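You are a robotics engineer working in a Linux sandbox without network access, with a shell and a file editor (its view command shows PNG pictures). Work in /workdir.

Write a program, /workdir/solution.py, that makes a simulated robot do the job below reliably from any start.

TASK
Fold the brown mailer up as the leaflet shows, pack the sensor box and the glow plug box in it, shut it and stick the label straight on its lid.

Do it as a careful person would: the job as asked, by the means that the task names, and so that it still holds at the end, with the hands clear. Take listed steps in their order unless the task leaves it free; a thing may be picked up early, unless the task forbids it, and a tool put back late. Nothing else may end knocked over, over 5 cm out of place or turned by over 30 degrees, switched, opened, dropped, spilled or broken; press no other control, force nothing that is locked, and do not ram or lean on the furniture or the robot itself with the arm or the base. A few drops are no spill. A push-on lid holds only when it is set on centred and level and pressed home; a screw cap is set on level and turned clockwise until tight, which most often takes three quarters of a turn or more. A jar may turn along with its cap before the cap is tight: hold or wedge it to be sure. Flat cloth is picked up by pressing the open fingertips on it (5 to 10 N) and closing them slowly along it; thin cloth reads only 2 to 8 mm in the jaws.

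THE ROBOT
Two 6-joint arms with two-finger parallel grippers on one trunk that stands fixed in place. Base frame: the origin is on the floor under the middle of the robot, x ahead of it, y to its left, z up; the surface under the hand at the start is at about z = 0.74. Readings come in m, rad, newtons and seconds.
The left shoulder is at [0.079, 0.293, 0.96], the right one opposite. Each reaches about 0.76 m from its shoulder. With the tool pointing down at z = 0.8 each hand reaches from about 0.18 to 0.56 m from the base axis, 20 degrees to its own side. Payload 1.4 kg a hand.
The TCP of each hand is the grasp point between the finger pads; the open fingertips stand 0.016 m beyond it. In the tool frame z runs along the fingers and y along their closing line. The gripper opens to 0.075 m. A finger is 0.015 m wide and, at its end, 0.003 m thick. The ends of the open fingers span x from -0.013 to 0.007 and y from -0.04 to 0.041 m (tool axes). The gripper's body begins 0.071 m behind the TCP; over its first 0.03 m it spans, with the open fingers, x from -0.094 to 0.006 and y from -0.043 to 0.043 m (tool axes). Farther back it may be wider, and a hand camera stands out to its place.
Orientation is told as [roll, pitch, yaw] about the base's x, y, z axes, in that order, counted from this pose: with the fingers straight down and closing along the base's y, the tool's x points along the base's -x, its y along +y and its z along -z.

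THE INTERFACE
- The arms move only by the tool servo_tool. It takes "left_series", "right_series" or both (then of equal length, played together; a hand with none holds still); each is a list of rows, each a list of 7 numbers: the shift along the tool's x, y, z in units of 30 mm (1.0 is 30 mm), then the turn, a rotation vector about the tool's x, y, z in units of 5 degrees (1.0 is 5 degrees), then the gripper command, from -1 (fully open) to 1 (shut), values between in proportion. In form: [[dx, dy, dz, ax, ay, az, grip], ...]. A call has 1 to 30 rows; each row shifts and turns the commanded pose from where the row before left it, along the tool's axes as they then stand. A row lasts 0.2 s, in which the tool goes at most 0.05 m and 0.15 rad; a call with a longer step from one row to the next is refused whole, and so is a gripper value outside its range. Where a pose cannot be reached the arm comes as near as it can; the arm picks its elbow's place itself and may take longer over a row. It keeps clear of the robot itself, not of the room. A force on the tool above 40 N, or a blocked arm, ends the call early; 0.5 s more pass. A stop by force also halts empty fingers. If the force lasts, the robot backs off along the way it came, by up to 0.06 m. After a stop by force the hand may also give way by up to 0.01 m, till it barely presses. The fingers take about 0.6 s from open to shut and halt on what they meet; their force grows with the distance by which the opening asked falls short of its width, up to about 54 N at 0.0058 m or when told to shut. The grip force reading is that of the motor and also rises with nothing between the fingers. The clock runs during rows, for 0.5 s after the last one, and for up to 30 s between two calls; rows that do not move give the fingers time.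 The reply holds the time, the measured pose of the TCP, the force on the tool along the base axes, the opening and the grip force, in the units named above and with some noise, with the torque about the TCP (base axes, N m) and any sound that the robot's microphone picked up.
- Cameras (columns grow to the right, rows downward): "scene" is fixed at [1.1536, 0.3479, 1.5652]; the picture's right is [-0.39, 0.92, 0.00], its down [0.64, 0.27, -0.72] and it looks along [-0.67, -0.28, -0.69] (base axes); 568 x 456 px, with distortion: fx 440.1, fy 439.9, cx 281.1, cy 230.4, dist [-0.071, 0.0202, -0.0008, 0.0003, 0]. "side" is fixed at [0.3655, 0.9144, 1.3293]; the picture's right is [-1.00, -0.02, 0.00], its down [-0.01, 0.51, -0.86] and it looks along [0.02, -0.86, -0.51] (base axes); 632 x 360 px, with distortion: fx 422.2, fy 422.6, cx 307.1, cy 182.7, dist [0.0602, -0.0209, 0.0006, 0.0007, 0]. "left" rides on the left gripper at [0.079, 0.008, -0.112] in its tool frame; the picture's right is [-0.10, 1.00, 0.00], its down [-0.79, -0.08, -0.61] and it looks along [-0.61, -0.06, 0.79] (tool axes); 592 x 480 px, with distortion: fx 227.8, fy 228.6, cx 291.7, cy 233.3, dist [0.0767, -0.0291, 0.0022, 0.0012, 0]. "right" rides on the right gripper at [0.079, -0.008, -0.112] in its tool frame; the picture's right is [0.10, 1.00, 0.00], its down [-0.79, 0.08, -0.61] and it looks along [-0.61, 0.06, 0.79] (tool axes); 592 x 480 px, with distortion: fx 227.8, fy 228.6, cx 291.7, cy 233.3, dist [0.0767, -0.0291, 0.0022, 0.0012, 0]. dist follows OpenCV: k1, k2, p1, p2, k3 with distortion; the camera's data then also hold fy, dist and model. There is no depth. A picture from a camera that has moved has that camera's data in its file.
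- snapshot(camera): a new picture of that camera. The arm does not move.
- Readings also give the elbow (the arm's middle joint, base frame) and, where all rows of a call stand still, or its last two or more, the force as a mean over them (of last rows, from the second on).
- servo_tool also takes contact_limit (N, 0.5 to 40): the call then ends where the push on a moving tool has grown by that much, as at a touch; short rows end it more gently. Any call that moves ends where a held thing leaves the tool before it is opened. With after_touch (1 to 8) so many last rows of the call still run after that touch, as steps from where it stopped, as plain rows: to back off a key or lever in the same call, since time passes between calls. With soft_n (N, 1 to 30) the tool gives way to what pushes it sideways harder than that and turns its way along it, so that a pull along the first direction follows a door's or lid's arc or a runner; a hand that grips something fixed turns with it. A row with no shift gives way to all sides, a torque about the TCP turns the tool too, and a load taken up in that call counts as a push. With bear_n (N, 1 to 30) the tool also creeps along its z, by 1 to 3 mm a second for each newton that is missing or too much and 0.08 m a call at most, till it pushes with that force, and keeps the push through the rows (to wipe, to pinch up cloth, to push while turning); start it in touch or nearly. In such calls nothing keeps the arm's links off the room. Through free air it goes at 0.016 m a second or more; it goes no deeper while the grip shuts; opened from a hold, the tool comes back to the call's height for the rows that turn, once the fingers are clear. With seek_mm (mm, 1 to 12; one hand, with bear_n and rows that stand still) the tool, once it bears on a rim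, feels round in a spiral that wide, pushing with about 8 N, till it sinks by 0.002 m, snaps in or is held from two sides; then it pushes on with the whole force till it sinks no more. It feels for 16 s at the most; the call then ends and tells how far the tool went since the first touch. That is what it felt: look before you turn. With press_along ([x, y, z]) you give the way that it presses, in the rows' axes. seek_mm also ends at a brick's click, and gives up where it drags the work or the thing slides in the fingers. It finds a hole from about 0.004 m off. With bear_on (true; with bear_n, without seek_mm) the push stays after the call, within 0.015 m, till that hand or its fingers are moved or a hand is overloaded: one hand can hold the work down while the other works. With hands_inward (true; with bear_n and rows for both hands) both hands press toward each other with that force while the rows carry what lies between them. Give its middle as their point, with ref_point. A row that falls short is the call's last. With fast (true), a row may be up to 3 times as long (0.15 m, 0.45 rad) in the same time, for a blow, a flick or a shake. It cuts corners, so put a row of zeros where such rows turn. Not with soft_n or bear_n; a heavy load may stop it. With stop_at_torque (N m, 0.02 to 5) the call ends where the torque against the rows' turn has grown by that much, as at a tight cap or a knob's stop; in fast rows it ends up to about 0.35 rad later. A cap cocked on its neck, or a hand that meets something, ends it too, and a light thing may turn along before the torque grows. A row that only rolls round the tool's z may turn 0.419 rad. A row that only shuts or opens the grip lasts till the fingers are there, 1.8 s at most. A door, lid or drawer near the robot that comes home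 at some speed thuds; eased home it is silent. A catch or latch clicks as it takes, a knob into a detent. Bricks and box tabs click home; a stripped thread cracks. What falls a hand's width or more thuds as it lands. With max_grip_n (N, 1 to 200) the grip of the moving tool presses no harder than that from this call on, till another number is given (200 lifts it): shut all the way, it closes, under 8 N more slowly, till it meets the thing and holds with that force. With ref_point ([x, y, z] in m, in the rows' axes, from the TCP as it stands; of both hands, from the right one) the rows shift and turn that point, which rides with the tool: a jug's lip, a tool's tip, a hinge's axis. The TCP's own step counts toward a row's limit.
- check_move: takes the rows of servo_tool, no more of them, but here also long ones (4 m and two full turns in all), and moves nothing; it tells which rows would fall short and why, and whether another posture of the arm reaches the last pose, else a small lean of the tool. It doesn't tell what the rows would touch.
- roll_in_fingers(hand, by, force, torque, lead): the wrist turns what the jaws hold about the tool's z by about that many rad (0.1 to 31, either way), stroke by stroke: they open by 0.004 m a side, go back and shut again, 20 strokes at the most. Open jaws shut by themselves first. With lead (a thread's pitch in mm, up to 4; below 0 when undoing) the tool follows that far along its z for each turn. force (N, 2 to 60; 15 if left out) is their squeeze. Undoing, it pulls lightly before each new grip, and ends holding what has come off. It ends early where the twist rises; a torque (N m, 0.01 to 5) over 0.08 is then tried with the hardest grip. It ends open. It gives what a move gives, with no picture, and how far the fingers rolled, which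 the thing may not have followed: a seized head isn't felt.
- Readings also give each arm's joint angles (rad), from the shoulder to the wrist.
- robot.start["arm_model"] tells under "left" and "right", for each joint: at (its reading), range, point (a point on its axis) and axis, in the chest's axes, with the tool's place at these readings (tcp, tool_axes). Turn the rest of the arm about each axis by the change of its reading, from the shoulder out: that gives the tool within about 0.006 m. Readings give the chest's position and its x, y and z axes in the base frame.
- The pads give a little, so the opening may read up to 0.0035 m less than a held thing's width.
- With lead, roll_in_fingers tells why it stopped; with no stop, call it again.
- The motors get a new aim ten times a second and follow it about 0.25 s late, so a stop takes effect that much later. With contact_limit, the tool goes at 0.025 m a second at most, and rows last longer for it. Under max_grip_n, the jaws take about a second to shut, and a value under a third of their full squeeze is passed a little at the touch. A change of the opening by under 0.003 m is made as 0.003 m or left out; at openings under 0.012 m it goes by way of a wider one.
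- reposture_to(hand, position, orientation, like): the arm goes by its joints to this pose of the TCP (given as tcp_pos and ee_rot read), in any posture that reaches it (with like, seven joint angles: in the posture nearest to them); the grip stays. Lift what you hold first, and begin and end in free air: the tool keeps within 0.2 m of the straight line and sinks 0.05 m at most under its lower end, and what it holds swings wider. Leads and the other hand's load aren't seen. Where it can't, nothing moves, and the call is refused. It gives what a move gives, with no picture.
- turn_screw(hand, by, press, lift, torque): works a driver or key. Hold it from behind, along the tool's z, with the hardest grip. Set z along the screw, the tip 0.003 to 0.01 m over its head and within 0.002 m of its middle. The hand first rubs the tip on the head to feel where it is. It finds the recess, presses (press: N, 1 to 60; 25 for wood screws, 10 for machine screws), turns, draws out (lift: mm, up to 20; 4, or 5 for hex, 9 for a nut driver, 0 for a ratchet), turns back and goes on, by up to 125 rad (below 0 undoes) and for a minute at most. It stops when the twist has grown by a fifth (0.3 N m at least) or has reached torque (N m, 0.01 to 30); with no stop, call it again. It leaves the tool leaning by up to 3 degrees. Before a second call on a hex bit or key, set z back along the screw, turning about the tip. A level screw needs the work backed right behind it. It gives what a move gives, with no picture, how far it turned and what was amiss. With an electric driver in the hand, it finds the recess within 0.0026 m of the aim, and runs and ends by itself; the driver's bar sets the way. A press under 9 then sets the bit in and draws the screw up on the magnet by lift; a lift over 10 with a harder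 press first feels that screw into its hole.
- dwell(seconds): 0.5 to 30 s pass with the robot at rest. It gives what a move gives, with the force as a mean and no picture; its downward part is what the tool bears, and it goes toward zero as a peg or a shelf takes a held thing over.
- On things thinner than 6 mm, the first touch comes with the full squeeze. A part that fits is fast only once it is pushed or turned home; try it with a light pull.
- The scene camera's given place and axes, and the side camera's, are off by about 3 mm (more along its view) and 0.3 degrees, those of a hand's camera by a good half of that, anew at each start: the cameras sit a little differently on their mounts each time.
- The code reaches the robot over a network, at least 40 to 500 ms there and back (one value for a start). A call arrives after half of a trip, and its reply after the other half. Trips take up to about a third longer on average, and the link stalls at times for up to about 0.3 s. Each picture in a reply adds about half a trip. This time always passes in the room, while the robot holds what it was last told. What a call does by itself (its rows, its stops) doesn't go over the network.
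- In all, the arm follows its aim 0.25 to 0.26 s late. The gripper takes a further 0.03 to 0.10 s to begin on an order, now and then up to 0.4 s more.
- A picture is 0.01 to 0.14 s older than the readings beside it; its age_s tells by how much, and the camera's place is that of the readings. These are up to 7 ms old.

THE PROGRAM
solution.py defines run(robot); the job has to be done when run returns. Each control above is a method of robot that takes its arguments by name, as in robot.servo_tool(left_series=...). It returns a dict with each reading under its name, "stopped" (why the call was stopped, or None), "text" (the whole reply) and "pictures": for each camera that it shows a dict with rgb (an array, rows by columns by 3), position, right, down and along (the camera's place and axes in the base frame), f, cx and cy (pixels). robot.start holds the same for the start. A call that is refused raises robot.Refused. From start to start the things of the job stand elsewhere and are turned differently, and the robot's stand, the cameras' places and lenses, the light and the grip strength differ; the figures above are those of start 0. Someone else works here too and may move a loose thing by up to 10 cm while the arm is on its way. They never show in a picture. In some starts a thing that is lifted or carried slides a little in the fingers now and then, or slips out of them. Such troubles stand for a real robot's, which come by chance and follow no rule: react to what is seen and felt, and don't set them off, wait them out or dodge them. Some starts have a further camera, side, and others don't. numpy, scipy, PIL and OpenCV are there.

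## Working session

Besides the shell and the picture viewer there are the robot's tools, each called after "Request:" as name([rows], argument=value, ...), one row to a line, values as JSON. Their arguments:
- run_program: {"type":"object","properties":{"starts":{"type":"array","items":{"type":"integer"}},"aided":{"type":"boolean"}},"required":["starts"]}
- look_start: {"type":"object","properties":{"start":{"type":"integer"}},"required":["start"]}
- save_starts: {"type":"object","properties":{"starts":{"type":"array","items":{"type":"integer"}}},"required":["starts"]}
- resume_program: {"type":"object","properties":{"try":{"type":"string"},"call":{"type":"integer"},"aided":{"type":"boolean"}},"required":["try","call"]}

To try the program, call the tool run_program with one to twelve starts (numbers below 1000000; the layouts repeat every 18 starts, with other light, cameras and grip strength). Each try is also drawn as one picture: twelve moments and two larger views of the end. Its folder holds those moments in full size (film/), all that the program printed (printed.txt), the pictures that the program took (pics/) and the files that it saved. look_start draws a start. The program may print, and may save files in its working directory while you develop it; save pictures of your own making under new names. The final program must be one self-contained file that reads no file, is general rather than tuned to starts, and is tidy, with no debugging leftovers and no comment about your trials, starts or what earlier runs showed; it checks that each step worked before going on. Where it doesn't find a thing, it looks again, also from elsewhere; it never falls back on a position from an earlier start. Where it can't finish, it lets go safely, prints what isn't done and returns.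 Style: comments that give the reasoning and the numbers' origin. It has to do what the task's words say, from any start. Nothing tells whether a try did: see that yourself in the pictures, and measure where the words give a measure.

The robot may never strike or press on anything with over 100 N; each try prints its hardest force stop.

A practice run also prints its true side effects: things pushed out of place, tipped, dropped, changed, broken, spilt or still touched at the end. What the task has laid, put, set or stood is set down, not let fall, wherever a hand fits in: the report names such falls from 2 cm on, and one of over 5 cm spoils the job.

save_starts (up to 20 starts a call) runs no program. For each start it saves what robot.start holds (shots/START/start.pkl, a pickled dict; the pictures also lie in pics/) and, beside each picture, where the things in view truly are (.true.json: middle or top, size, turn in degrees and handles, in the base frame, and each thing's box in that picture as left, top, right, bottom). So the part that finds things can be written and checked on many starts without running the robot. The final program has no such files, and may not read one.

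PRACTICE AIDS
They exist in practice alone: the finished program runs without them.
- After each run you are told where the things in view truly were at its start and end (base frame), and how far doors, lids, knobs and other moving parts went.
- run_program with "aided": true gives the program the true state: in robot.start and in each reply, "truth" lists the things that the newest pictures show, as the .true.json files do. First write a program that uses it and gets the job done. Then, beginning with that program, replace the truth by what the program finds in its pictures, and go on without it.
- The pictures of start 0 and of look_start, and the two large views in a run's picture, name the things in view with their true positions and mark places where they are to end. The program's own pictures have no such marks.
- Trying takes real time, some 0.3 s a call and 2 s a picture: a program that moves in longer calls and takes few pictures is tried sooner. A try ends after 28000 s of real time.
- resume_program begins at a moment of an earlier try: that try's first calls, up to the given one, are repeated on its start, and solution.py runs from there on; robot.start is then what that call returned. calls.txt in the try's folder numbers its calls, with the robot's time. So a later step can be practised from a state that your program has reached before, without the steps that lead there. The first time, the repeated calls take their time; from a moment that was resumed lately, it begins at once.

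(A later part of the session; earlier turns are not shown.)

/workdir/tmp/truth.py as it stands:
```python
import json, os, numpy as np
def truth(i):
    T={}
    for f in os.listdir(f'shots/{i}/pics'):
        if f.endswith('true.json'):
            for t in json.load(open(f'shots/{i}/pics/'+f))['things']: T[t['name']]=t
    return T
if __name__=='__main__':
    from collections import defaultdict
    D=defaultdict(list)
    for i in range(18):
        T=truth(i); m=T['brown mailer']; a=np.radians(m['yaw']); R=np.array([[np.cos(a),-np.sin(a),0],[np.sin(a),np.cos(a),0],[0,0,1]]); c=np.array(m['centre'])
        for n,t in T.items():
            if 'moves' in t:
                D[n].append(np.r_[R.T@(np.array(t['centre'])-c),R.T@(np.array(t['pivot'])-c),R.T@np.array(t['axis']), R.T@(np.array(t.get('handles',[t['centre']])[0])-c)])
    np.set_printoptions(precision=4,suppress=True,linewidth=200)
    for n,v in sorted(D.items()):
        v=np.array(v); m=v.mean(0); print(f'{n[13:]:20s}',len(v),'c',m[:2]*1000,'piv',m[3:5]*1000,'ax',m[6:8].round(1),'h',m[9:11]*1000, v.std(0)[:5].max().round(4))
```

View /workdir/tmp/a.png

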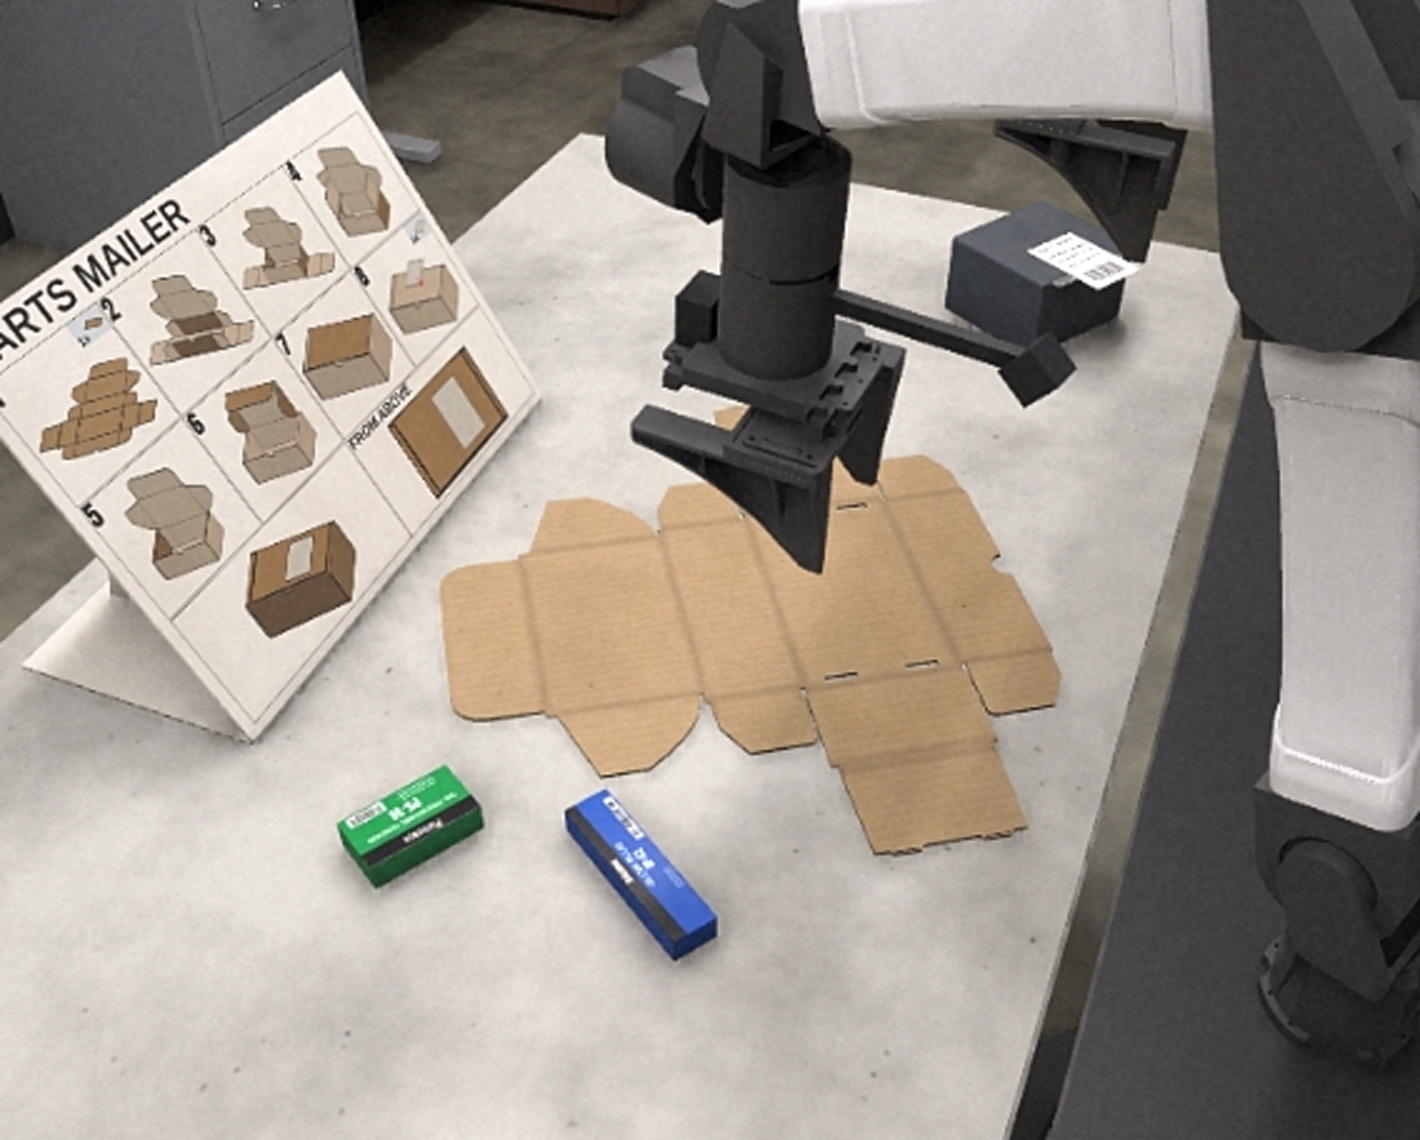

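```bash
cd /workdir; mkdir -p dev; cat > dev/kin.py <<'E'
import numpy as np, pickle
from scipy.spatial.transform import Rotation as Rot
DOWN=np.diag([-1.,1,-1])
class Kin:
    def __init__(s,m,chest=(0,0,0.96)):
        k=[0,1,3,4,5,6]
        s.at=np.array(m['at'])[k]; s.lim=np.array(m['range'])[k]
        s.pt=np.array(m['point'])[k]+chest; ax=np.array(m['axis'])[k]; s.ax=ax/np.linalg.norm(ax,axis=1)[:,None]
        s.p0=np.array(m['tcp'])+chest; s.R0=Rot.from_matrix(np.array(m['tool_axes']).T).as_matrix()
    def fk(s,q,full=False):
        R=np.eye(3); t=np.zeros(3); P=[];A=[]
        for i in range(6):
            P.append(R@s.pt[i]+t); A.append(R@s.ax[i])
            Ri=Rot.from_rotvec(s.ax[i]*(q[i]-s.at[i])).as_matrix()
            t=t+R@(s.pt[i]-Ri@s.pt[i]); R=R@Ri
        p=R@s.p0+t; Rt=R@s.R0
        return (p,Rt,np.array(P),np.array(A)) if full else (p,Rt)
    def ik(s,p,R,q=None):
        q=s.at.copy() if q is None else q.copy()
        for it in range(60):
            pp,RR,P,A=s.fk(q,True)
            e=np.r_[p-pp,0.2*Rot.from_matrix(R@RR.T).as_rotvec()]
            if np.linalg.norm(e)<1e-4: break
            J=np.vstack([np.cross(A,pp-P).T,0.2*A.T])
            d=np.linalg.solve(J.T@J+1e-4*np.eye(6),J.T@e); d*=min(1,0.4/np.abs(d).max())
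            q=np.clip(q+d,s.lim[:,0],s.lim[:,1])
        return q,np.linalg.norm(e)
def load(i=0):
    s=pickle.load(open(f'/workdir/shots/{i}/start.pkl','rb'))
    return {h:Kin(s['arm_model'][h]) for h in ('left','right')}
if __name__=='__main__':
    K=load()
    np.set_printoptions(precision=4,suppress=True,linewidth=200)
    for h in K:
        q=np.array([0,0,np.pi/2,0,np.pi/2,0])
        p,R,P,A=K[h].fk(q,True); print(h,p,R,P,A,sep='\n')
E
python3 dev/kin.py
python3 - <<'E'
import pickle,numpy as np,cv2
s=pickle.load(open('/workdir/shots/16/start.pkl','rb'))
c=s['pictures']['scene']
def ray(c,u,v):
    K=np.array([[c['f'],0,c['cx']],[0,c['fy'],c['cy']],[0,0,1]])
    x,y=cv2.undistortPoints(np.array([[[u,v]]],float),K,np.array(c['dist']))[0,0]
    return c['along']+x*c['right']+y*c['down']
for u,v in [(252,738),(541,400),(1040,1000),(1220,260),(582,135)]:
    d=ray(c,u/2.5,v/2.5); print(c['position']+d*(0.74-c['position'][2])/d[2])
E
```

```text
left
[0.5653 0.3001 1.2399]
[[-0.0001 -0.0001  1.    ]
 [ 0.      1.      0.0001]
 [-1.      0.     -0.0001]]
[[0.06   0.3    0.9191]
 [0.08   0.3    0.96  ]
 [0.08   0.3    1.224 ]
 [0.325  0.3    1.284 ]
 [0.399  0.3    1.3235]
 [0.4343 0.3001 1.284 ]]
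[[ 0.      0.     -1.    ]
 [-0.0001  1.      0.    ]
 [-0.0001  1.     -0.    ]
 [-0.0001  1.     -0.    ]
 [ 0.0001  0.      1.    ]
 [-1.     -0.0001  0.0001]]
right
[ 0.5654 -0.3     1.24  ]
[[-0.     -0.      1.    ]
 [ 0.0001  1.      0.    ]
 [-1.      0.0001 -0.    ]]
[[ 0.06   -0.3     0.9191]
 [ 0.08   -0.2999  0.96  ]
 [ 0.08   -0.3     1.224 ]
 [ 0.325  -0.3     1.284 ]
 [ 0.3991 -0.3     1.3235]
 [ 0.4343 -0.3     1.2841]]
[[ 0.  0.  1.]
 [-0.  1.  0.]
 [-0.  1. -0.]
 [-0.  1. -0.]
 [-0. -0. -1.]
 [ 1.  0. -0.]]
[0.69825422 0.27724703 0.74      ]
[ 0.70664979 -0.13744586  0.74      ]
[0.18447236 0.26694736 0.74      ]
[ 0.20797703 -0.61794868  0.74      ]
[ 0.91464122 -0.62514041  0.74      ]
```

```bash
cd /workdir; cat > solution.py <<'E'
import numpy as np, pickle
from scipy.spatial.transform import Rotation as Rot
np.set_printoptions(precision=4,suppress=True,linewidth=200)
DOWN=np.diag([-1.,1,-1])
def rot(r): return Rot.from_euler('xyz',r).as_matrix()@DOWN
def rpy(R): return Rot.from_matrix(R@DOWN).as_euler('xyz')
def run(robot):
    last=robot.start
    cmd={h:(np.array(last[h+'_tcp_pos']),rot(last[h+'_ee_rot'])) for h in ('left','right')}
    LOG=[]
    def go(h,p,R,g=-1,**kw):
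        p=np.array(p,float); p0,R0=cmd[h]
        w=Rot.from_matrix(R0.T@R).as_rotvec()
        n=int(max(1,np.ceil(np.linalg.norm(p-p0)/0.035),np.ceil(np.linalg.norm(w)/0.12)))
        rows=[];Rc=R0
        for i in range(n):
            rows.append(list(Rc.T@(p-p0)/n/0.03)+list(np.degrees(w/n)/5)+[g]); Rc=Rc@Rot.from_rotvec(w/n).as_matrix()
        r=robot.servo_tool(**{h+'_series':rows},**kw); cmd[h]=(p,R)
        print(h,'t',r['time_s'],'err',(np.array(r[h+'_tcp_pos'])-p)*1000,np.degrees(Rot.from_matrix(rot(r[h+'_ee_rot'])@R.T).as_rotvec()),'F',r[h+'_contact_force'],r['stopped'],list(r.get('pictures',{})))
        return r
    def snap(c):
        r=robot.snapshot(camera=c); LOG.append(r); print('snap',c,r['time_s'])
    r=go('right',[0.35,-0.35,0.98],DOWN); print(r['text'])
    go('left',[0.55,0.17,1.0],rot([0,-0.9,0])); snap('left')
    go('left',[0.62,0.17,0.97],rot([0,-0.9,0])); snap('left')
    go('left',[0.62,0.0,0.97],rot([0,-0.9,-0.2])); snap('left')
    go('left',[0.60,0.0,0.90],rot([0,-0.9,-0.2])); snap('left')
    go('left',[0.60,0.17,0.90],rot([0,-0.9,0])); snap('left')
    go('left',[0.45,0.05,0.93],rot([0,0,0])); snap('left'); snap('scene'); snap('side')
    go('left',[0.50,0.05,0.93],rot([0,0,0])); snap('left')
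    for k in range(5): go('left',[0.50,0.05,0.93],rot([0,0,0]))
    for k in range(5): go('left',[0.50-0.002*(k+1),0.05,0.93],rot([0,0,0]))
    go('left',[0.35,0.05,0.88],rot([0,0,0])); snap('left')
    go('left',[0.35,0.3,0.95],rot([0,0,0]));
    go('right',[0.32,-0.40,0.92],DOWN); snap('right')
    go('right',[0.28,-0.40,0.87],DOWN,g=1); snap('right'); snap('scene'); snap('side')
    r=robot.check_move(left_series=[[0,0,30,0,0,0,-1]]); print(r)
    pickle.dump(LOG,open('log.pkl','wb'))
E
```

```text
(no output)
```

Request:
run_program(starts=[16], aided=true)

```text
start 16: the program crashed; ended at 5 s after 3 calls; force stops 0; side effects: none; picture: runs/002_start16/film.png
truly, at the start (base frame, m): brown mailer middle [0.392, -0.004, 0.741], turned -55.0 degrees; sensor box middle [0.559, 0.31, 0.75], turned 61.0 degrees; brown mailer inside top [0.395, -0.001, 0.743], turned -55.0 degrees; glow plug box middle [0.42, 0.286, 0.749], turned -31.0 degrees; label middle [0.317, -0.408, 0.815], turned -119.0 degrees; brown mailer left back ear middle [0.397, 0.139, 0.741], turned to 0.0 degrees (shut 90.0, open 0.0); brown mailer left wall top middle [0.298, 0.131, 0.741], turned to 0.0 degrees (shut 90.0, open 0.0); brown mailer left outer wall middle [0.319, 0.101, 0.741], turned to -0.0 degrees (shut 90.0, open 0.0); brown mailer left inner wall middle [0.278, 0.161, 0.741], turned to 0.0 degrees (shut 90.0, open 0.0); brown mailer left lid wing middle [0.473, 0.183, 0.741], turned to 0.0 degrees (shut 90.0, open 0.0); brown mailer left front ear middle [0.256, 0.041, 0.741], turned to -0.0 degrees (shut 90.0, open 0.0); brown mailer back wall middle [0.464, 0.046, 0.741], turned to -0.0 degrees (shut 90.0, open 0.0); brown mailer lid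 middle [0.534, 0.095, 0.741], turned to -0.0 degrees (shut 90.0, open 0.0); brown mailer front wall middle [0.32, -0.053, 0.741], turned to 0.0 degrees (shut 90.0, open 0.0); brown mailer right front ear middle [0.386, -0.146, 0.741], turned to -0.0 degrees (shut 90.0, open 0.0); brown mailer tuck flap middle [0.602, 0.142, 0.741], turned to -0.0 degrees (shut 90.0, open 0.0)
truly, at the end (base frame, m): brown mailer middle [0.392, -0.004, 0.741], turned -55.0 degrees; sensor box middle [0.559, 0.31, 0.75], turned 61.0 degrees; brown mailer inside top [0.395, -0.001, 0.743], turned -55.0 degrees; glow plug box middle [0.42, 0.286, 0.749], turned -31.0 degrees; label middle [0.317, -0.408, 0.815], turned -119.0 degrees; label feeder middle [0.355, -0.429, 0.777], turned -119.0 degrees; brown mailer tuck flap middle [0.602, 0.142, 0.741], turned to -0.0 degrees (shut 90.0, open 0.0); brown mailer lid middle [0.534, 0.095, 0.741], turned to -0.0 degrees (shut 90.0, open 0.0); brown mailer left lid wing middle [0.473, 0.183, 0.741], turned to 0.0 degrees (shut 90.0, open 0.0); brown mailer back wall middle [0.464, 0.046, 0.741], turned to -0.0 degrees (shut 90.0, open 0.0); brown mailer left back ear middle [0.397, 0.139, 0.741], turned to 0.0 degrees (shut 90.0, open 0.0); brown mailer right front ear middle [0.386, -0.146, 0.741], turned to -0.0 degrees (shut 90.0, open 0.0); brown mailer right lid wing middle [0.595, 0.007, 0.741], turned to 0.0 degrees (shut 90.0, open 0.0); mailer leaflet middle [0.795, 0.082, 0.873], turned -88.0 degrees; brown mailer right inner wall middle [0.506, -0.168, 0.741], turned to 0.0 degrees (shut 90.0, open 0.0); brown mailer right back ear middle [0.527, -0.048, 0.741], turned to 0.0 degrees (shut 90.0, open 0.0)
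truly, parts that move: brown mailer left back ear turns from 90 (shut) to 0 (open) degrees: 0 at the start, 0 to 0 on the way, 0 at the end; brown mailer left wall top turns from 90 (shut) to 0 (open) degrees: 0 at the start, 0 to 0 on the way, 0 at the end; brown mailer left outer wall turns from 90 (shut) to 0 (open) degrees: -0 at the start, -0 to -0 on the way, -0 at the end; brown mailer left inner wall turns from 90 (shut) to 0 (open) degrees: 0 at the start, 0 to 0 on the way, 0 at the end; brown mailer left lid wing turns from 90 (shut) to 0 (open) degrees: 0 at the start, 0 to 0 on the way, 0 at the end; brown mailer left front ear turns from 90 (shut) to 0 (open) degrees: -0 at the start, -0 to -0 on the way, -0 at the end; brown mailer back wall turns from 90 (shut) to 0 (open) degrees: -0 at the start, -0 to -0 on the way, -0 at the end; brown mailer lid turns from 90 (shut) to 0 (open) degrees: -0 at the start, -0 to -0 on the way, -0 at the end
right t 2.2 err [-2.4  0.6 -0.3] [-0.2859  0.2871 -0.2285] F [-4.7, 0.4, -2.0] None []
time_s: 2.2
left_tcp_pos: [0.354, 0.1693, 0.955]
left_ee_rot: [0.012, 0.012, -0.005]
left_contact_force: [-0.4, 0.4, -0.3]
left_ft_torque: [-0.02, 0.02, 0.03]
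left_gripper_width: 0.075
left_finger_force: 0.0
left_joint angles: [0.372, 0.365, 0.0, 1.492, 1.299, 1.578, 0.368]
left_elbow: [0.166, 0.258, 1.2069]
right_tcp_pos: [0.3476, -0.3494, 0.9797]
right_ee_rot: [-0.005, 0.005, -0.004]
right_contact_force: [-4.7, 0.4, -2.0]
right_ft_torque: [-0.05, -0.01, -0.08]
right_gripper_width: 0.075
right_finger_force: 0.0
right_joint angles: [-0.145, 0.246, 0.0, 1.55, 1.351, 1.578, -0.143]
right_elbow: [0.143, -0.3119, 1.2159]
right joints allow a turn about the tool's z of: [2.269, -1.92]
chest position: [0.0, 0.0, 0.9602]
chest axes: [[1.0, 0.0, 0.0], [0.0, 1.0, 0.0], [0.0, 0.0, 1.0]]
left t 4.6 err [-0.9 -1.8  3. ] [-0.3198 -0.1154 -0.1178] F [2.5, -0.7, 1.9] None []
Traceback (most recent call last):
  File "solution.py", line 24, in run
    go('left',[0.55,0.17,1.0],rot([0,-0.9,0])); snap('left')
                                                ~~~~^^^^^^^^
  File "solution.py", line 22, in snap
    r=robot.snapshot(camera=c); LOG.append(r); print('snap',c,r['time_s'])
                                                              ~^^^^^^^^^^
KeyError: 'time_s'
```

```bash
cd /workdir; sed -i "s/print('snap',c,r\['time_s'\])/print('snap',c,list(r))/" solution.py; ls -R runs | head -40
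```

```text
runs:
002_start16

runs/002_start16:
calls.txt
film
film.png
pics
printed.txt
solution.py

runs/002_start16/film:
00_0s.png
01_0s.png
02_0s.png
03_0s.png
04_0s.png
05_0s.png
06_5s.png
07_5s.png
08_5s.png
09_5s.png
10_5s.png
11_5s.png

runs/002_start16/pics:
000_left.json
000_left.png
000_right.json
000_right.png
000_scene.json
000_scene.png
000_side.json
000_side.png
003_left.json
003_left.png
```

Request:
run_program(starts=[16], aided=true)

```text
start 16: the program ran to its end; ended at 32 s after 37 calls; force stops 0; side effects: none; picture: runs/003_start16/film.png
truly, at the start (base frame, m): brown mailer middle [0.392, -0.004, 0.741], turned -55.0 degrees; sensor box middle [0.559, 0.31, 0.75], turned 61.0 degrees; brown mailer inside top [0.395, -0.001, 0.743], turned -55.0 degrees; glow plug box middle [0.42, 0.286, 0.749], turned -31.0 degrees; label middle [0.317, -0.408, 0.815], turned -119.0 degrees; brown mailer left back ear middle [0.397, 0.139, 0.741], turned to 0.0 degrees (shut 90.0, open 0.0); brown mailer left wall top middle [0.298, 0.131, 0.741], turned to 0.0 degrees (shut 90.0, open 0.0); brown mailer left outer wall middle [0.319, 0.101, 0.741], turned to -0.0 degrees (shut 90.0, open 0.0); brown mailer left inner wall middle [0.278, 0.161, 0.741], turned to 0.0 degrees (shut 90.0, open 0.0); brown mailer left lid wing middle [0.473, 0.183, 0.741], turned to 0.0 degrees (shut 90.0, open 0.0); brown mailer left front ear middle [0.256, 0.041, 0.741], turned to -0.0 degrees (shut 90.0, open 0.0); brown mailer back wall middle [0.464, 0.046, 0.741], turned to -0.0 degrees (shut 90.0, open 0.0); brown mailer lid middle [0.534, 0.095, 0.741], turned to -0.0 degrees (shut 90.0, open 0.0); brown mailer front wall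 middle [0.32, -0.053, 0.741], turned to 0.0 degrees (shut 90.0, open 0.0); brown mailer right front ear middle [0.386, -0.146, 0.741], turned to -0.0 degrees (shut 90.0, open 0.0); brown mailer tuck flap middle [0.602, 0.142, 0.741], turned to -0.0 degrees (shut 90.0, open 0.0)
truly, at the end (base frame, m): brown mailer middle [0.392, -0.004, 0.741], turned -55.0 degrees; sensor box middle [0.559, 0.31, 0.75], turned 61.0 degrees; brown mailer inside top [0.395, -0.001, 0.743], turned -55.0 degrees; glow plug box middle [0.42, 0.286, 0.749], turned -31.0 degrees; label middle [0.317, -0.408, 0.815], turned -119.0 degrees; label feeder middle [0.355, -0.429, 0.777], turned -119.0 degrees; brown mailer left inner wall middle [0.278, 0.161, 0.741], turned to 0.0 degrees (shut 90.0, open 0.0); brown mailer left wall top middle [0.298, 0.131, 0.741], turned to 0.0 degrees (shut 90.0, open 0.0); brown mailer left back ear middle [0.397, 0.139, 0.741], turned to 0.0 degrees (shut 90.0, open 0.0); brown mailer left lid wing middle [0.473, 0.183, 0.741], turned to 0.0 degrees (shut 90.0, open 0.0); brown mailer left outer wall middle [0.319, 0.101, 0.741], turned to -0.0 degrees (shut 90.0, open 0.0); brown mailer right front ear middle [0.386, -0.146, 0.741], turned to -0.0 degrees (shut 90.0, open 0.0); brown mailer left front ear middle [0.256, 0.041, 0.741], turned to -0.0 degrees (shut 90.0, open 0.0); brown mailer right inner wall middle [0.506, -0.168, 0.741], turned to 0.0 degrees (shut 90.0, open 0.0); brown mailer right wall top middle [0.485, -0.138, 0.741], turned to 0.0 degrees (shut 90.0, open 0.0); brown mailer back wall middle [0.464, 0.046, 0.741], turned to -0.0 degrees (shut 90.0, open 0.0)
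truly, parts that move: brown mailer left back ear turns from 90 (shut) to 0 (open) degrees: 0 at the start, 0 to 0 on the way, 0 at the end; brown mailer left wall top turns from 90 (shut) to 0 (open) degrees: 0 at the start, 0 to 0 on the way, 0 at the end; brown mailer left outer wall turns from 90 (shut) to 0 (open) degrees: -0 at the start, -0 to -0 on the way, -0 at the end; brown mailer left inner wall turns from 90 (shut) to 0 (open) degrees: 0 at the start, 0 to 0 on the way, 0 at the end; brown mailer left lid wing turns from 90 (shut) to 0 (open) degrees: 0 at the start, 0 to 0 on the way, 0 at the end; brown mailer left front ear turns from 90 (shut) to 0 (open) degrees: -0 at the start, -0 to -0 on the way, -0 at the end; brown mailer back wall turns from 90 (shut) to 0 (open) degrees: -0 at the start, -0 to -0 on the way, -0 at the end; brown mailer lid turns from 90 (shut) to 0 (open) degrees: -0 at the start, -0 to -0 on the way, -0 at the end
'size': [0.115, 0.03, 0.019], 'yaw': -31.0, 'tilt': 0, 'foot_top_z': [0.74, 0.759]}, {'name': 'label', 'centre': [0.317, -0.408, 0.815], 'size': [0.056, 0.08, 0.0], 'yaw': -119.0, 'tilt': 0, 'foot_top_z': [0.815, 0.816]}, {'name': 'label feeder', 'centre': [0.355, -0.429, 0.777], 'size': [0.12, 0.118, 0.075], 'yaw': -119.0, 'tilt': 0, 'foot_top_z': [0.74, 0.815]}, {'name': 'brown mailer left inner wall', 'centre': [0.278, 0.161, 0.741], 'handles': [[0.263, 0.182, 0.741]], 'moves': 'turns', 'axis': [0.82, 0.57, 0.0], 'pivot': [0.296, 0.134, 0.741], 'now': 0.0, 'shut_open': [90.0, 0.0]}, {'name': 'brown mailer left wall top', 'centre': [0.298, 0.131, 0.741], 'moves': 'turns', 'axis': [0.82, 0.57, 0.0], 'pivot': [0.3, 0.128, 0.741], 'now': 0.0, 'shut_open': [90.0, 0.0]}, {'name': 'brown mailer left back ear', 'centre':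 [0.397, 0.139, 0.741], 'handles': [[0.384, 0.152, 0.741]], 'moves': 'turns', 'axis': [0.82, 0.57, 0.0], 'pivot': [0.413, 0.12, 0.741], 'now': 0.0, 'shut_open': [90.0, 0.0]}, {'name': 'brown mailer left lid wing', 'centre': [0.473, 0.183, 0.741], 'handles': [[0.467, 0.209, 0.741]], 'moves': 'turns', 'axis': [0.82, 0.57, 0.0], 'pivot': [0.486, 0.162, 0.741], 'now': 0.0, 'shut_open': [90.0, 0.0]}, {'name': 'brown mailer left outer wall', 'centre': [0.319, 0.101, 0.741], 'moves': 'turns', 'axis': [0.82, 0.57, 0.0], 'pivot': [0.338, 0.073, 0.741], 'now': -0.0, 'shut_open': [90.0, 0.0]}, {'name': 'brown mailer right front ear', 'centre': [0.386, -0.146, 0.741], 'handles': [[0.399, -0.159, 0.741]], 'moves': 'turns', 'axis': [-0.82, -0.57, 0.0], 'pivot': [0.37, -0.128, 0.741], 'now': -0.0, 'shut_open': [90.0, 0.0]}, {'name': 'brown mailer left front ear', 'centre': [0.256, 0.041, 0.741], 'handles': [[0.249, 0.058, 0.741]], 'moves': 'turns', 'axis': [0.82, 0.57, 0.0], 'pivot': [0.268, 0.02, 0.741], 'now': -0.0, 'shut_open': [90.0, 0.0]}, {'name': 'brown mailer right inner wall', 'centre': [0.506, -0.168, 0.741], 'handles': [[0.52, -0.189, 0.741]], 'moves': 'turns', 'axis': [-0.82, -0.57, 0.0], 'pivot': [0.487, -0.141, 0.741], 'now': 0.0, 'shut_open': [90.0, 0.0]}, {'name': 'brown mailer right wall top', 'centre': [0.485, -0.138, 0.741], 'moves': 'turns', 'axis': [-0.82, -0.57, 0.0], 'pivot': [0.483, -0.135, 0.741], 'now': 0.0, 'shut_open': [90.0, 0.0]}, {'name': 'brown mailer back wall', 'centre': [0.464, 0.046, 0.741], 'moves': 'turns', 'axis': [0.57, -0.82, 0.0], 'pivot': [0.436, 0.027, 0.741], 'now': -0.0, 'shut_open': [90.0, 0.0]}], 'pictures': {}}
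```

```bash
cd /workdir; grep -E "^(left|right) t" runs/003_start16/printed.txt | cut -c1-150; tail -1 runs/003_start16/printed.txt | cut -c1-500; ls runs/003_start16/pics | grep png; cat > dev/mont.py <<'E'
import sys,cv2,numpy as np
# mont.py out cols scale files...
out,cols,sc=sys.argv[1],int(sys.argv[2]),float(sys.argv[3]); ims=[]
for f in sys.argv[4:]:
    im=cv2.imread(f); im=cv2.resize(im,None,fx=sc,fy=sc,interpolation=cv2.INTER_CUBIC if sc>1 else cv2.INTER_AREA)
    cv2.putText(im,f.split('/')[-1][:-4],(4,16),0,0.55,(0,0,255),2); ims.append(im)
H=max(i.shape[0] for i in ims);W=max(i.shape[1] for i in ims)
ims=[cv2.copyMakeBorder(i,0,H-i.shape[0],0,W-i.shape[1],0) for i in ims]
while len(ims)%cols: ims.append(np.zeros_like(ims[0]))
cv2.imwrite(out,np.vstack([np.hstack(ims[i:i+cols]) for i in range(0,len(ims),cols)]))
E
python3 dev/mont.py tmp/a.png 3 1 $(ls runs/003_start16/pics/*left.png | tail -n +2) $(ls runs/003_start16/pics/*right.png | tail -n 1)
```

```text
right t 2.2 err [-2.4  0.6 -0.3] [-0.2859  0.2871 -0.2285] F [-4.7, 0.4, -2.0] None []
left t 4.6 err [-0.9 -1.8  3. ] [-0.3198 -0.1154 -0.1178] F [2.5, -0.7, 1.9] None []
left t 6.1 err [-5.1  0.2  2.1] [0.0704 0.4585 0.376 ] F [-6.5, 1.4, -2.2] None []
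left t 8.0 err [-0.8  2.1  2.6] [-0.3114 -0.4627 -0.4421] F [-7.6, 4.7, -1.9] None []
left t 9.5 err [ 1.8  1.  -8.8] [ 0.4103  0.7337 -0.3751] F [-1.1, -0.4, -0.4] None []
left t 11.5 err [ 0.2 -2.5 -7.5] [0.2528 0.7443 0.0834] F [5.1, -1.9, -0.9] None []
left t 14.0 err [16.8 15.9 -1.1] [-0.1083 -6.1881  0.1083] F [-3.3, 2.9, -1.6] None []
left t 15.6 err [-30.7  15.2   0.2] [-0.2191 -6.532   0.1586] F [-3.0, 1.2, -0.9] None []
left t 16.7 err [-30.7  15.2   0.2] [-0.2191 -6.532   0.1586] F [-3.6, 2.2, -0.4] None []
left t 17.6 err [-30.7  15.2   0.2] [-0.2191 -6.532   0.1586] F [-3.6, 2.4, -1.1] None []
left t 18.5 err [-30.7  15.2   0.2] [-0.2191 -6.532   0.1586] F [-2.7, 2.3, -0.6] None []
left t 19.4 err [-30.7  15.2   0.2] [-0.2191 -6.532   0.1586] F [-3.4, 2.6, -0.3] None []
left t 20.2 err [-30.7  15.2   0.2] [-0.2191 -6.532   0.1586] F [-3.0, 0.4, -1.6] None []
left t 21.1 err [-31.9  16.4 -11.3] [ 0.5204 -5.0988  0.1375] F [3.4, -1.4, -0.3] None []
left t 22.0 err [-31.4  17.1 -10.8] [ 0.5153 -5.2139  0.0235] F [4.3, -2.6, 0.5] None []
left t 22.8 err [-30.8  17.2 -11. ] [ 0.4008 -5.2139  0.0182] F [7.7, -3.3, 2.4] None []
left t 23.7 err [-31.1  16.9 -11. ] [ 0.3956 -5.2143 -0.0963] F [6.0, -2.3, 0.9] None []
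left t 24.6 err [-31.7  16.8 -11. ] [ 0.2811 -5.2142 -0.1015] F [6.6, -2.8, 1.1] None []
left t 26.2 err [-24.4  12.7 -21.6] [-0.2918 -5.5001 -0.1283] F [4.3, -3.6, 0.5] None []
left t 28.9 err [-35.7  12.5 -25.8] [ 0.1328 -5.2135  0.406 ] F [-0.1, -0.1, -1.7] None []
right t 30.2 err [ 1.5 -1.4 -0.7] [-0.4011  0.5157  0.0018] F [1.9, 0.5, 0.6] None []
right t 31.5 err [ 1.6  0.1 -0.8] [-0.4002  0.5736 -0.1699] F [3.8, -0.1, -0.2] None []
{'stopped': None, 'text': 'left hand would fall short: row 1 (row 1: joint 2 at its end (1 is at the shoulder); short by 0.323 m and 0.0 rad; no clear posture reaches the last pose from here)', 'left hand would fall short': 'row 1 (row 1: joint 2 at its end (1 is at the shoulder); short by 0.323 m and 0.0 rad; no clear posture reaches the last pose from here)', 'truth': [{'name': 'brown mailer', 'centre': [0.392, -0.004, 0.741], 'size': [0.186, 0.108, 0.003], 'yaw': -55.0, 'tilt': 0, 'foot_top_z
000_left.png
000_right.png
000_scene.png
000_side.png
003_left.png
006_left.png
008_left.png
010_left.png
013_left.png
015_left.png
016_scene.png
017_side.png
019_left.png
033_left.png
036_right.png
039_right.png
040_scene.png
041_side.png
```

View /workdir/tmp/a.png

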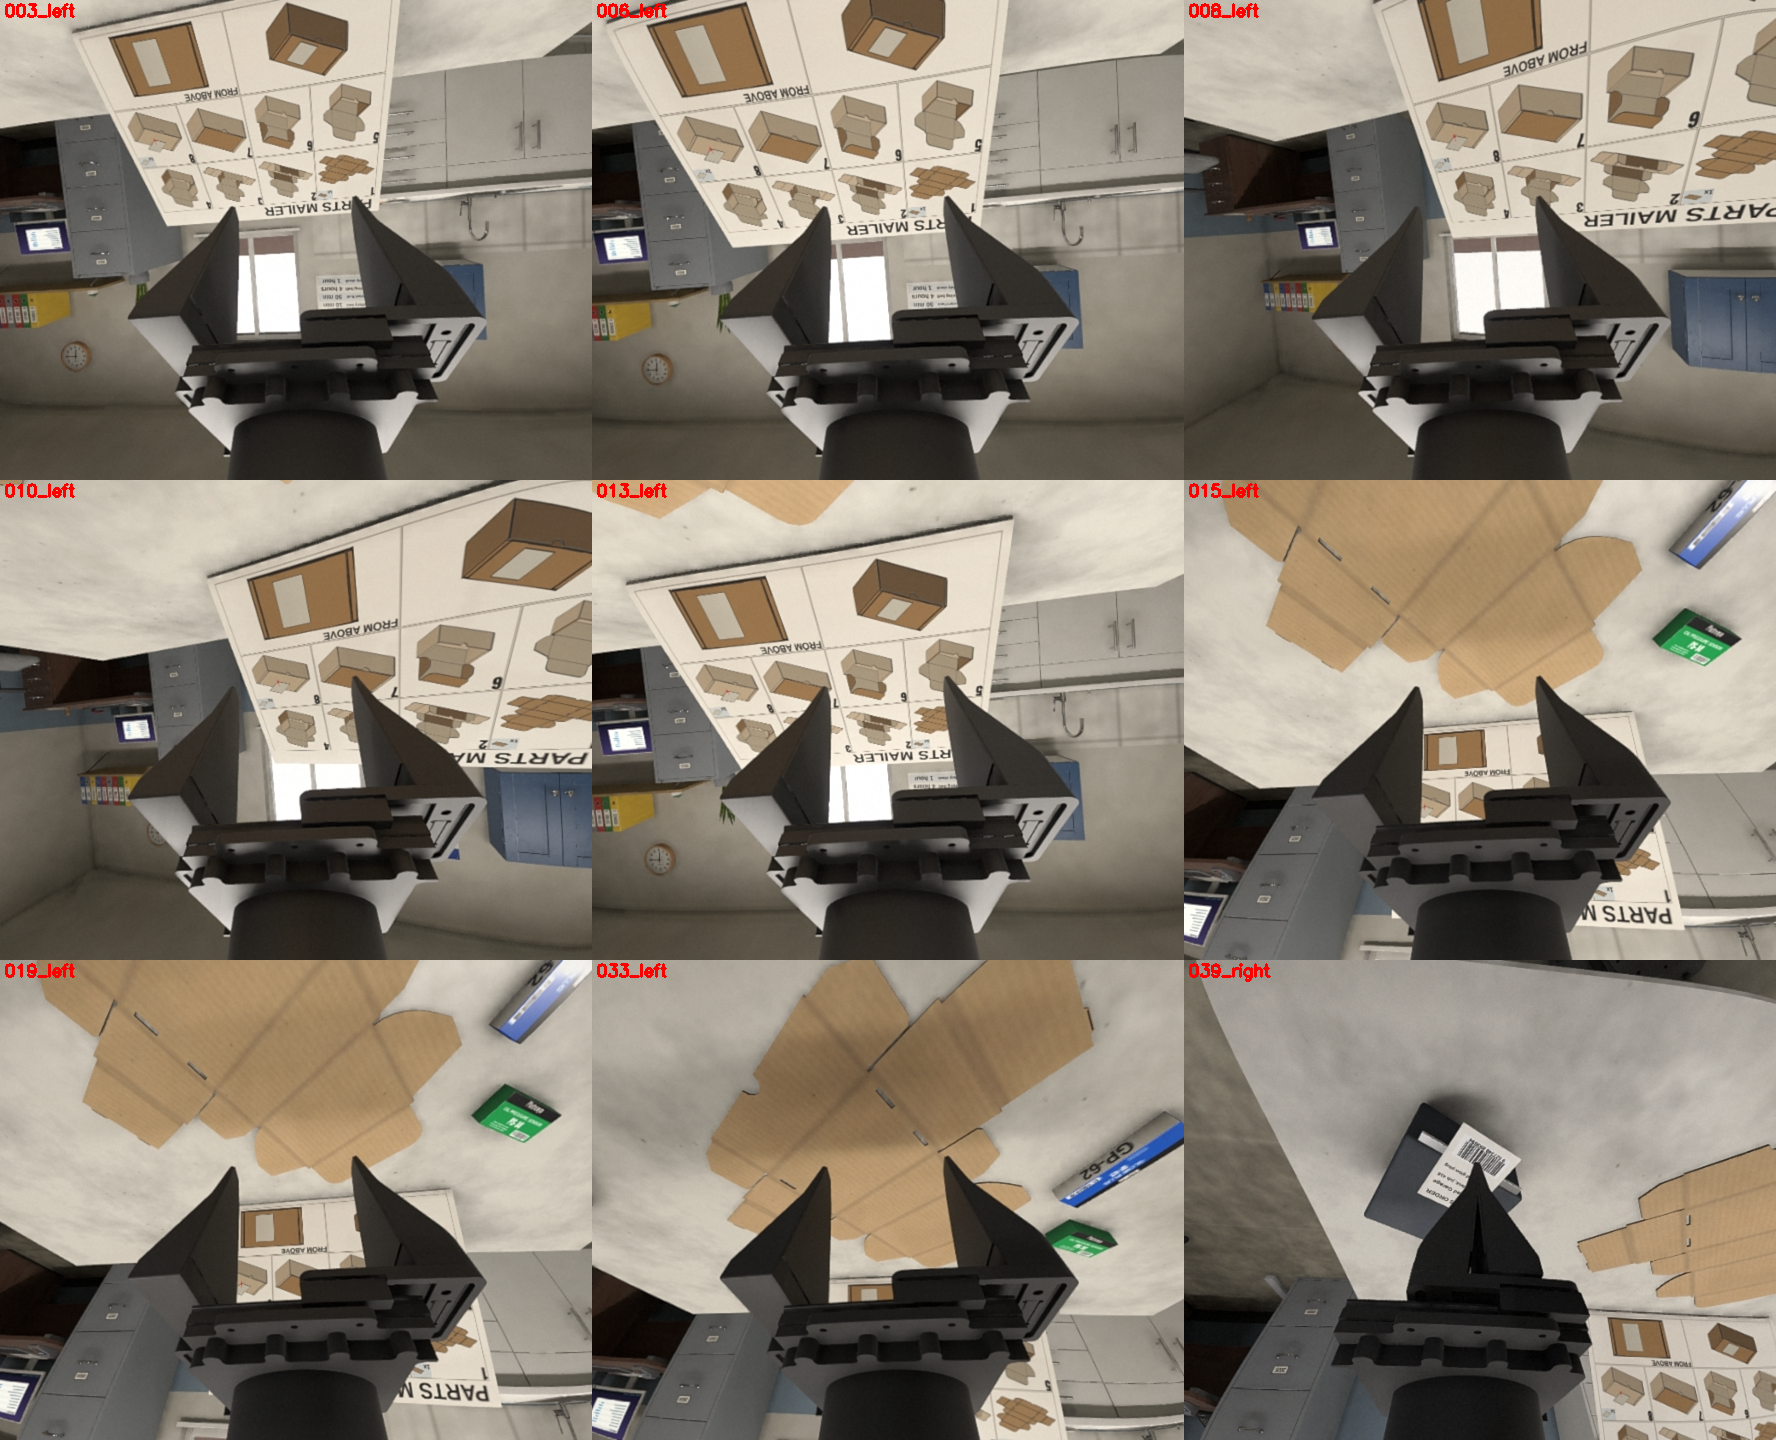

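```bash
cd /workdir; python3 - <<'E'
import cv2,numpy as np,json
def rect(n):
    im=cv2.imread(f'runs/003_start16/pics/{n}_left.png'); c=json.load(open(f'runs/003_start16/pics/{n}_left.json'))
    a=np.radians(-88); ex=np.array([np.cos(a),np.sin(a),0]); t=np.radians(57)
    ey=np.array([-np.sin(a)*np.cos(t),np.cos(a)*np.cos(t),np.sin(t)])
    u,v=np.meshgrid(np.linspace(-0.23,0.23,1500),np.linspace(0.17,-0.17,1100))
    P=np.array([0.785,0.078,0.873])+u[...,None]*ex+v[...,None]*ey-c['position']
    X=np.stack([P@c['right'],P@c['down'],P@c['along']],-1).reshape(-1,3)
    K=np.array([[c['f'],0,c['cx']],[0,c['fy'],c['cy']],[0,0,1]])
    x,y=X[:,0]/X[:,2],X[:,1]/X[:,2]; r2=x*x+y*y; d=c['dist']; k=1+d[0]*r2+d[1]*r2*r2
    mu=(c['f']*x*k+c['cx']).reshape(u.shape).astype('f4'); mv=(c['fy']*y*k+c['cy']).reshape(u.shape).astype('f4')
    return cv2.remap(im,mu,mv,cv2.INTER_LANCZOS4)
a=rect('008');b=rect('010')
cv2.imwrite('tmp/a.png',a);cv2.imwrite('tmp/b.png',b)
E
```

```text
(no output)
```

View /workdir/tmp/b.png

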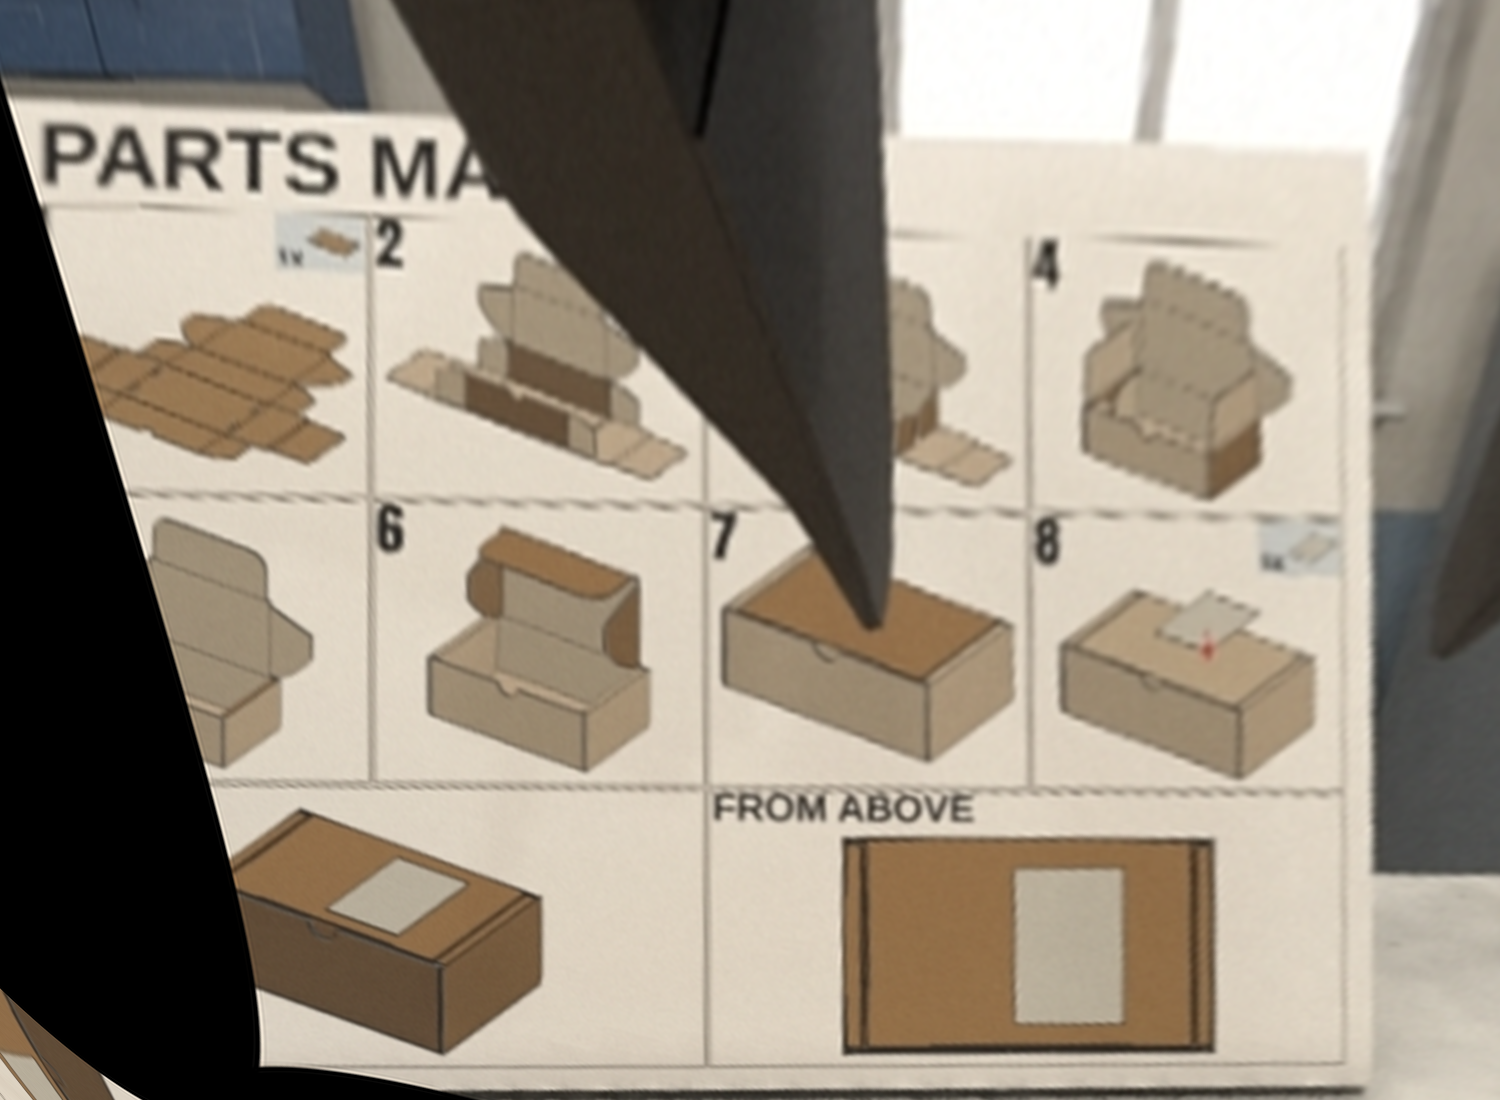

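```bash
cd /workdir; cat > dev/vis0.py <<'E'
import numpy as np, cv2, pickle, sys, json
sys.path.insert(0,'/workdir/tmp')
from truth import truth
def proj(c,P):
    P=np.asarray(P,float)-np.asarray(c['position'])
    z=P@np.asarray(c['along']); x=P@np.asarray(c['right'])/z; y=P@np.asarray(c['down'])/z
    d=c['dist']; r2=x*x+y*y; k=1+d[0]*r2+d[1]*r2*r2
    xd=x*k+2*d[2]*x*y+d[3]*(r2+2*x*x); yd=y*k+d[2]*(r2+2*y*y)+2*d[3]*x*y
    return np.stack([c['f']*xd+c['cx'],c['fy']*yd+c['cy']],-1)
def Rz(a): return np.array([[np.cos(a),-np.sin(a),0],[np.sin(a),np.cos(a),0],[0,0,1]])
def rect(c,cen,yaw,S=3.0,z=0.743):
    u,v=np.meshgrid(np.arange(-250*S,250*S)/S,np.arange(300*S,-140*S,-1)/S)
    P=np.stack([u,v,0*u],-1)/1000@Rz(yaw).T+[cen[0],cen[1],z]
    uv=proj(c,P).astype('f4')
    return cv2.remap(c['rgb'],uv[...,0],uv[...,1],cv2.INTER_CUBIC)
E
cat > tmp/avg.py <<'E'
import sys; sys.path.insert(0,'dev')
from vis0 import *
ims=[]
for i in range(18):
    s=pickle.load(open(f'shots/{i}/start.pkl','rb')); m=truth(i)['brown mailer']
    for cam in ('scene','side'):
        im=rect(s['pictures'][cam],m['centre'],np.radians(m['yaw'])).astype('f4')
        ims.append(im.astype('u1'))
def feat(im):
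    im=im.astype('f4'); return cv2.GaussianBlur(np.clip((im[...,0]-im[...,2])/(im.sum(-1)+30),0,0.25),(0,0),3)
ref=np.median([feat(i)[::2,::2] for i in ims],0).astype('f4')
out=[]
for im in ims:
    f=feat(im)[::2,::2].copy(); W=np.eye(2,3,dtype='f4')
    try:
        cc,W=cv2.findTransformECC(ref,f,W,cv2.MOTION_EUCLIDEAN,(3,40,1e-5),(im[::2,::2].sum(-1)>200).astype('u1'),5)
    except Exception as e: continue
    W[:,2]*=2
    if cc>0.9: out.append(cv2.warpAffine(im,W,im.shape[1::-1],flags=cv2.INTER_LINEAR|cv2.WARP_INVERSE_MAP))
print(len(out))
a=np.median(np.array(out),0).astype('u1')[:,:,::-1].copy()
cv2.imwrite('tmp/avg.png',a)
a=cv2.addWeighted(a,2.5,cv2.GaussianBlur(a,(0,0),5),-1.5,0)
for x in range(-240,250,20):
    cv2.putText(a,str(x),(int((x+250)*3)-12,12),0,0.4,(0,0,255),1)
    for y in range(-120,300,20): cv2.circle(a,(int((x+250)*3),int((300-y)*3)),1,(255,0,0),-1)
for y in range(-120,300,20): cv2.putText(a,str(y),(0,int((300-y)*3)+4),0,0.4,(0,0,255),1)
cv2.imwrite('tmp/a.png',a)
E
python3 tmp/avg.py
```

```text
33
```

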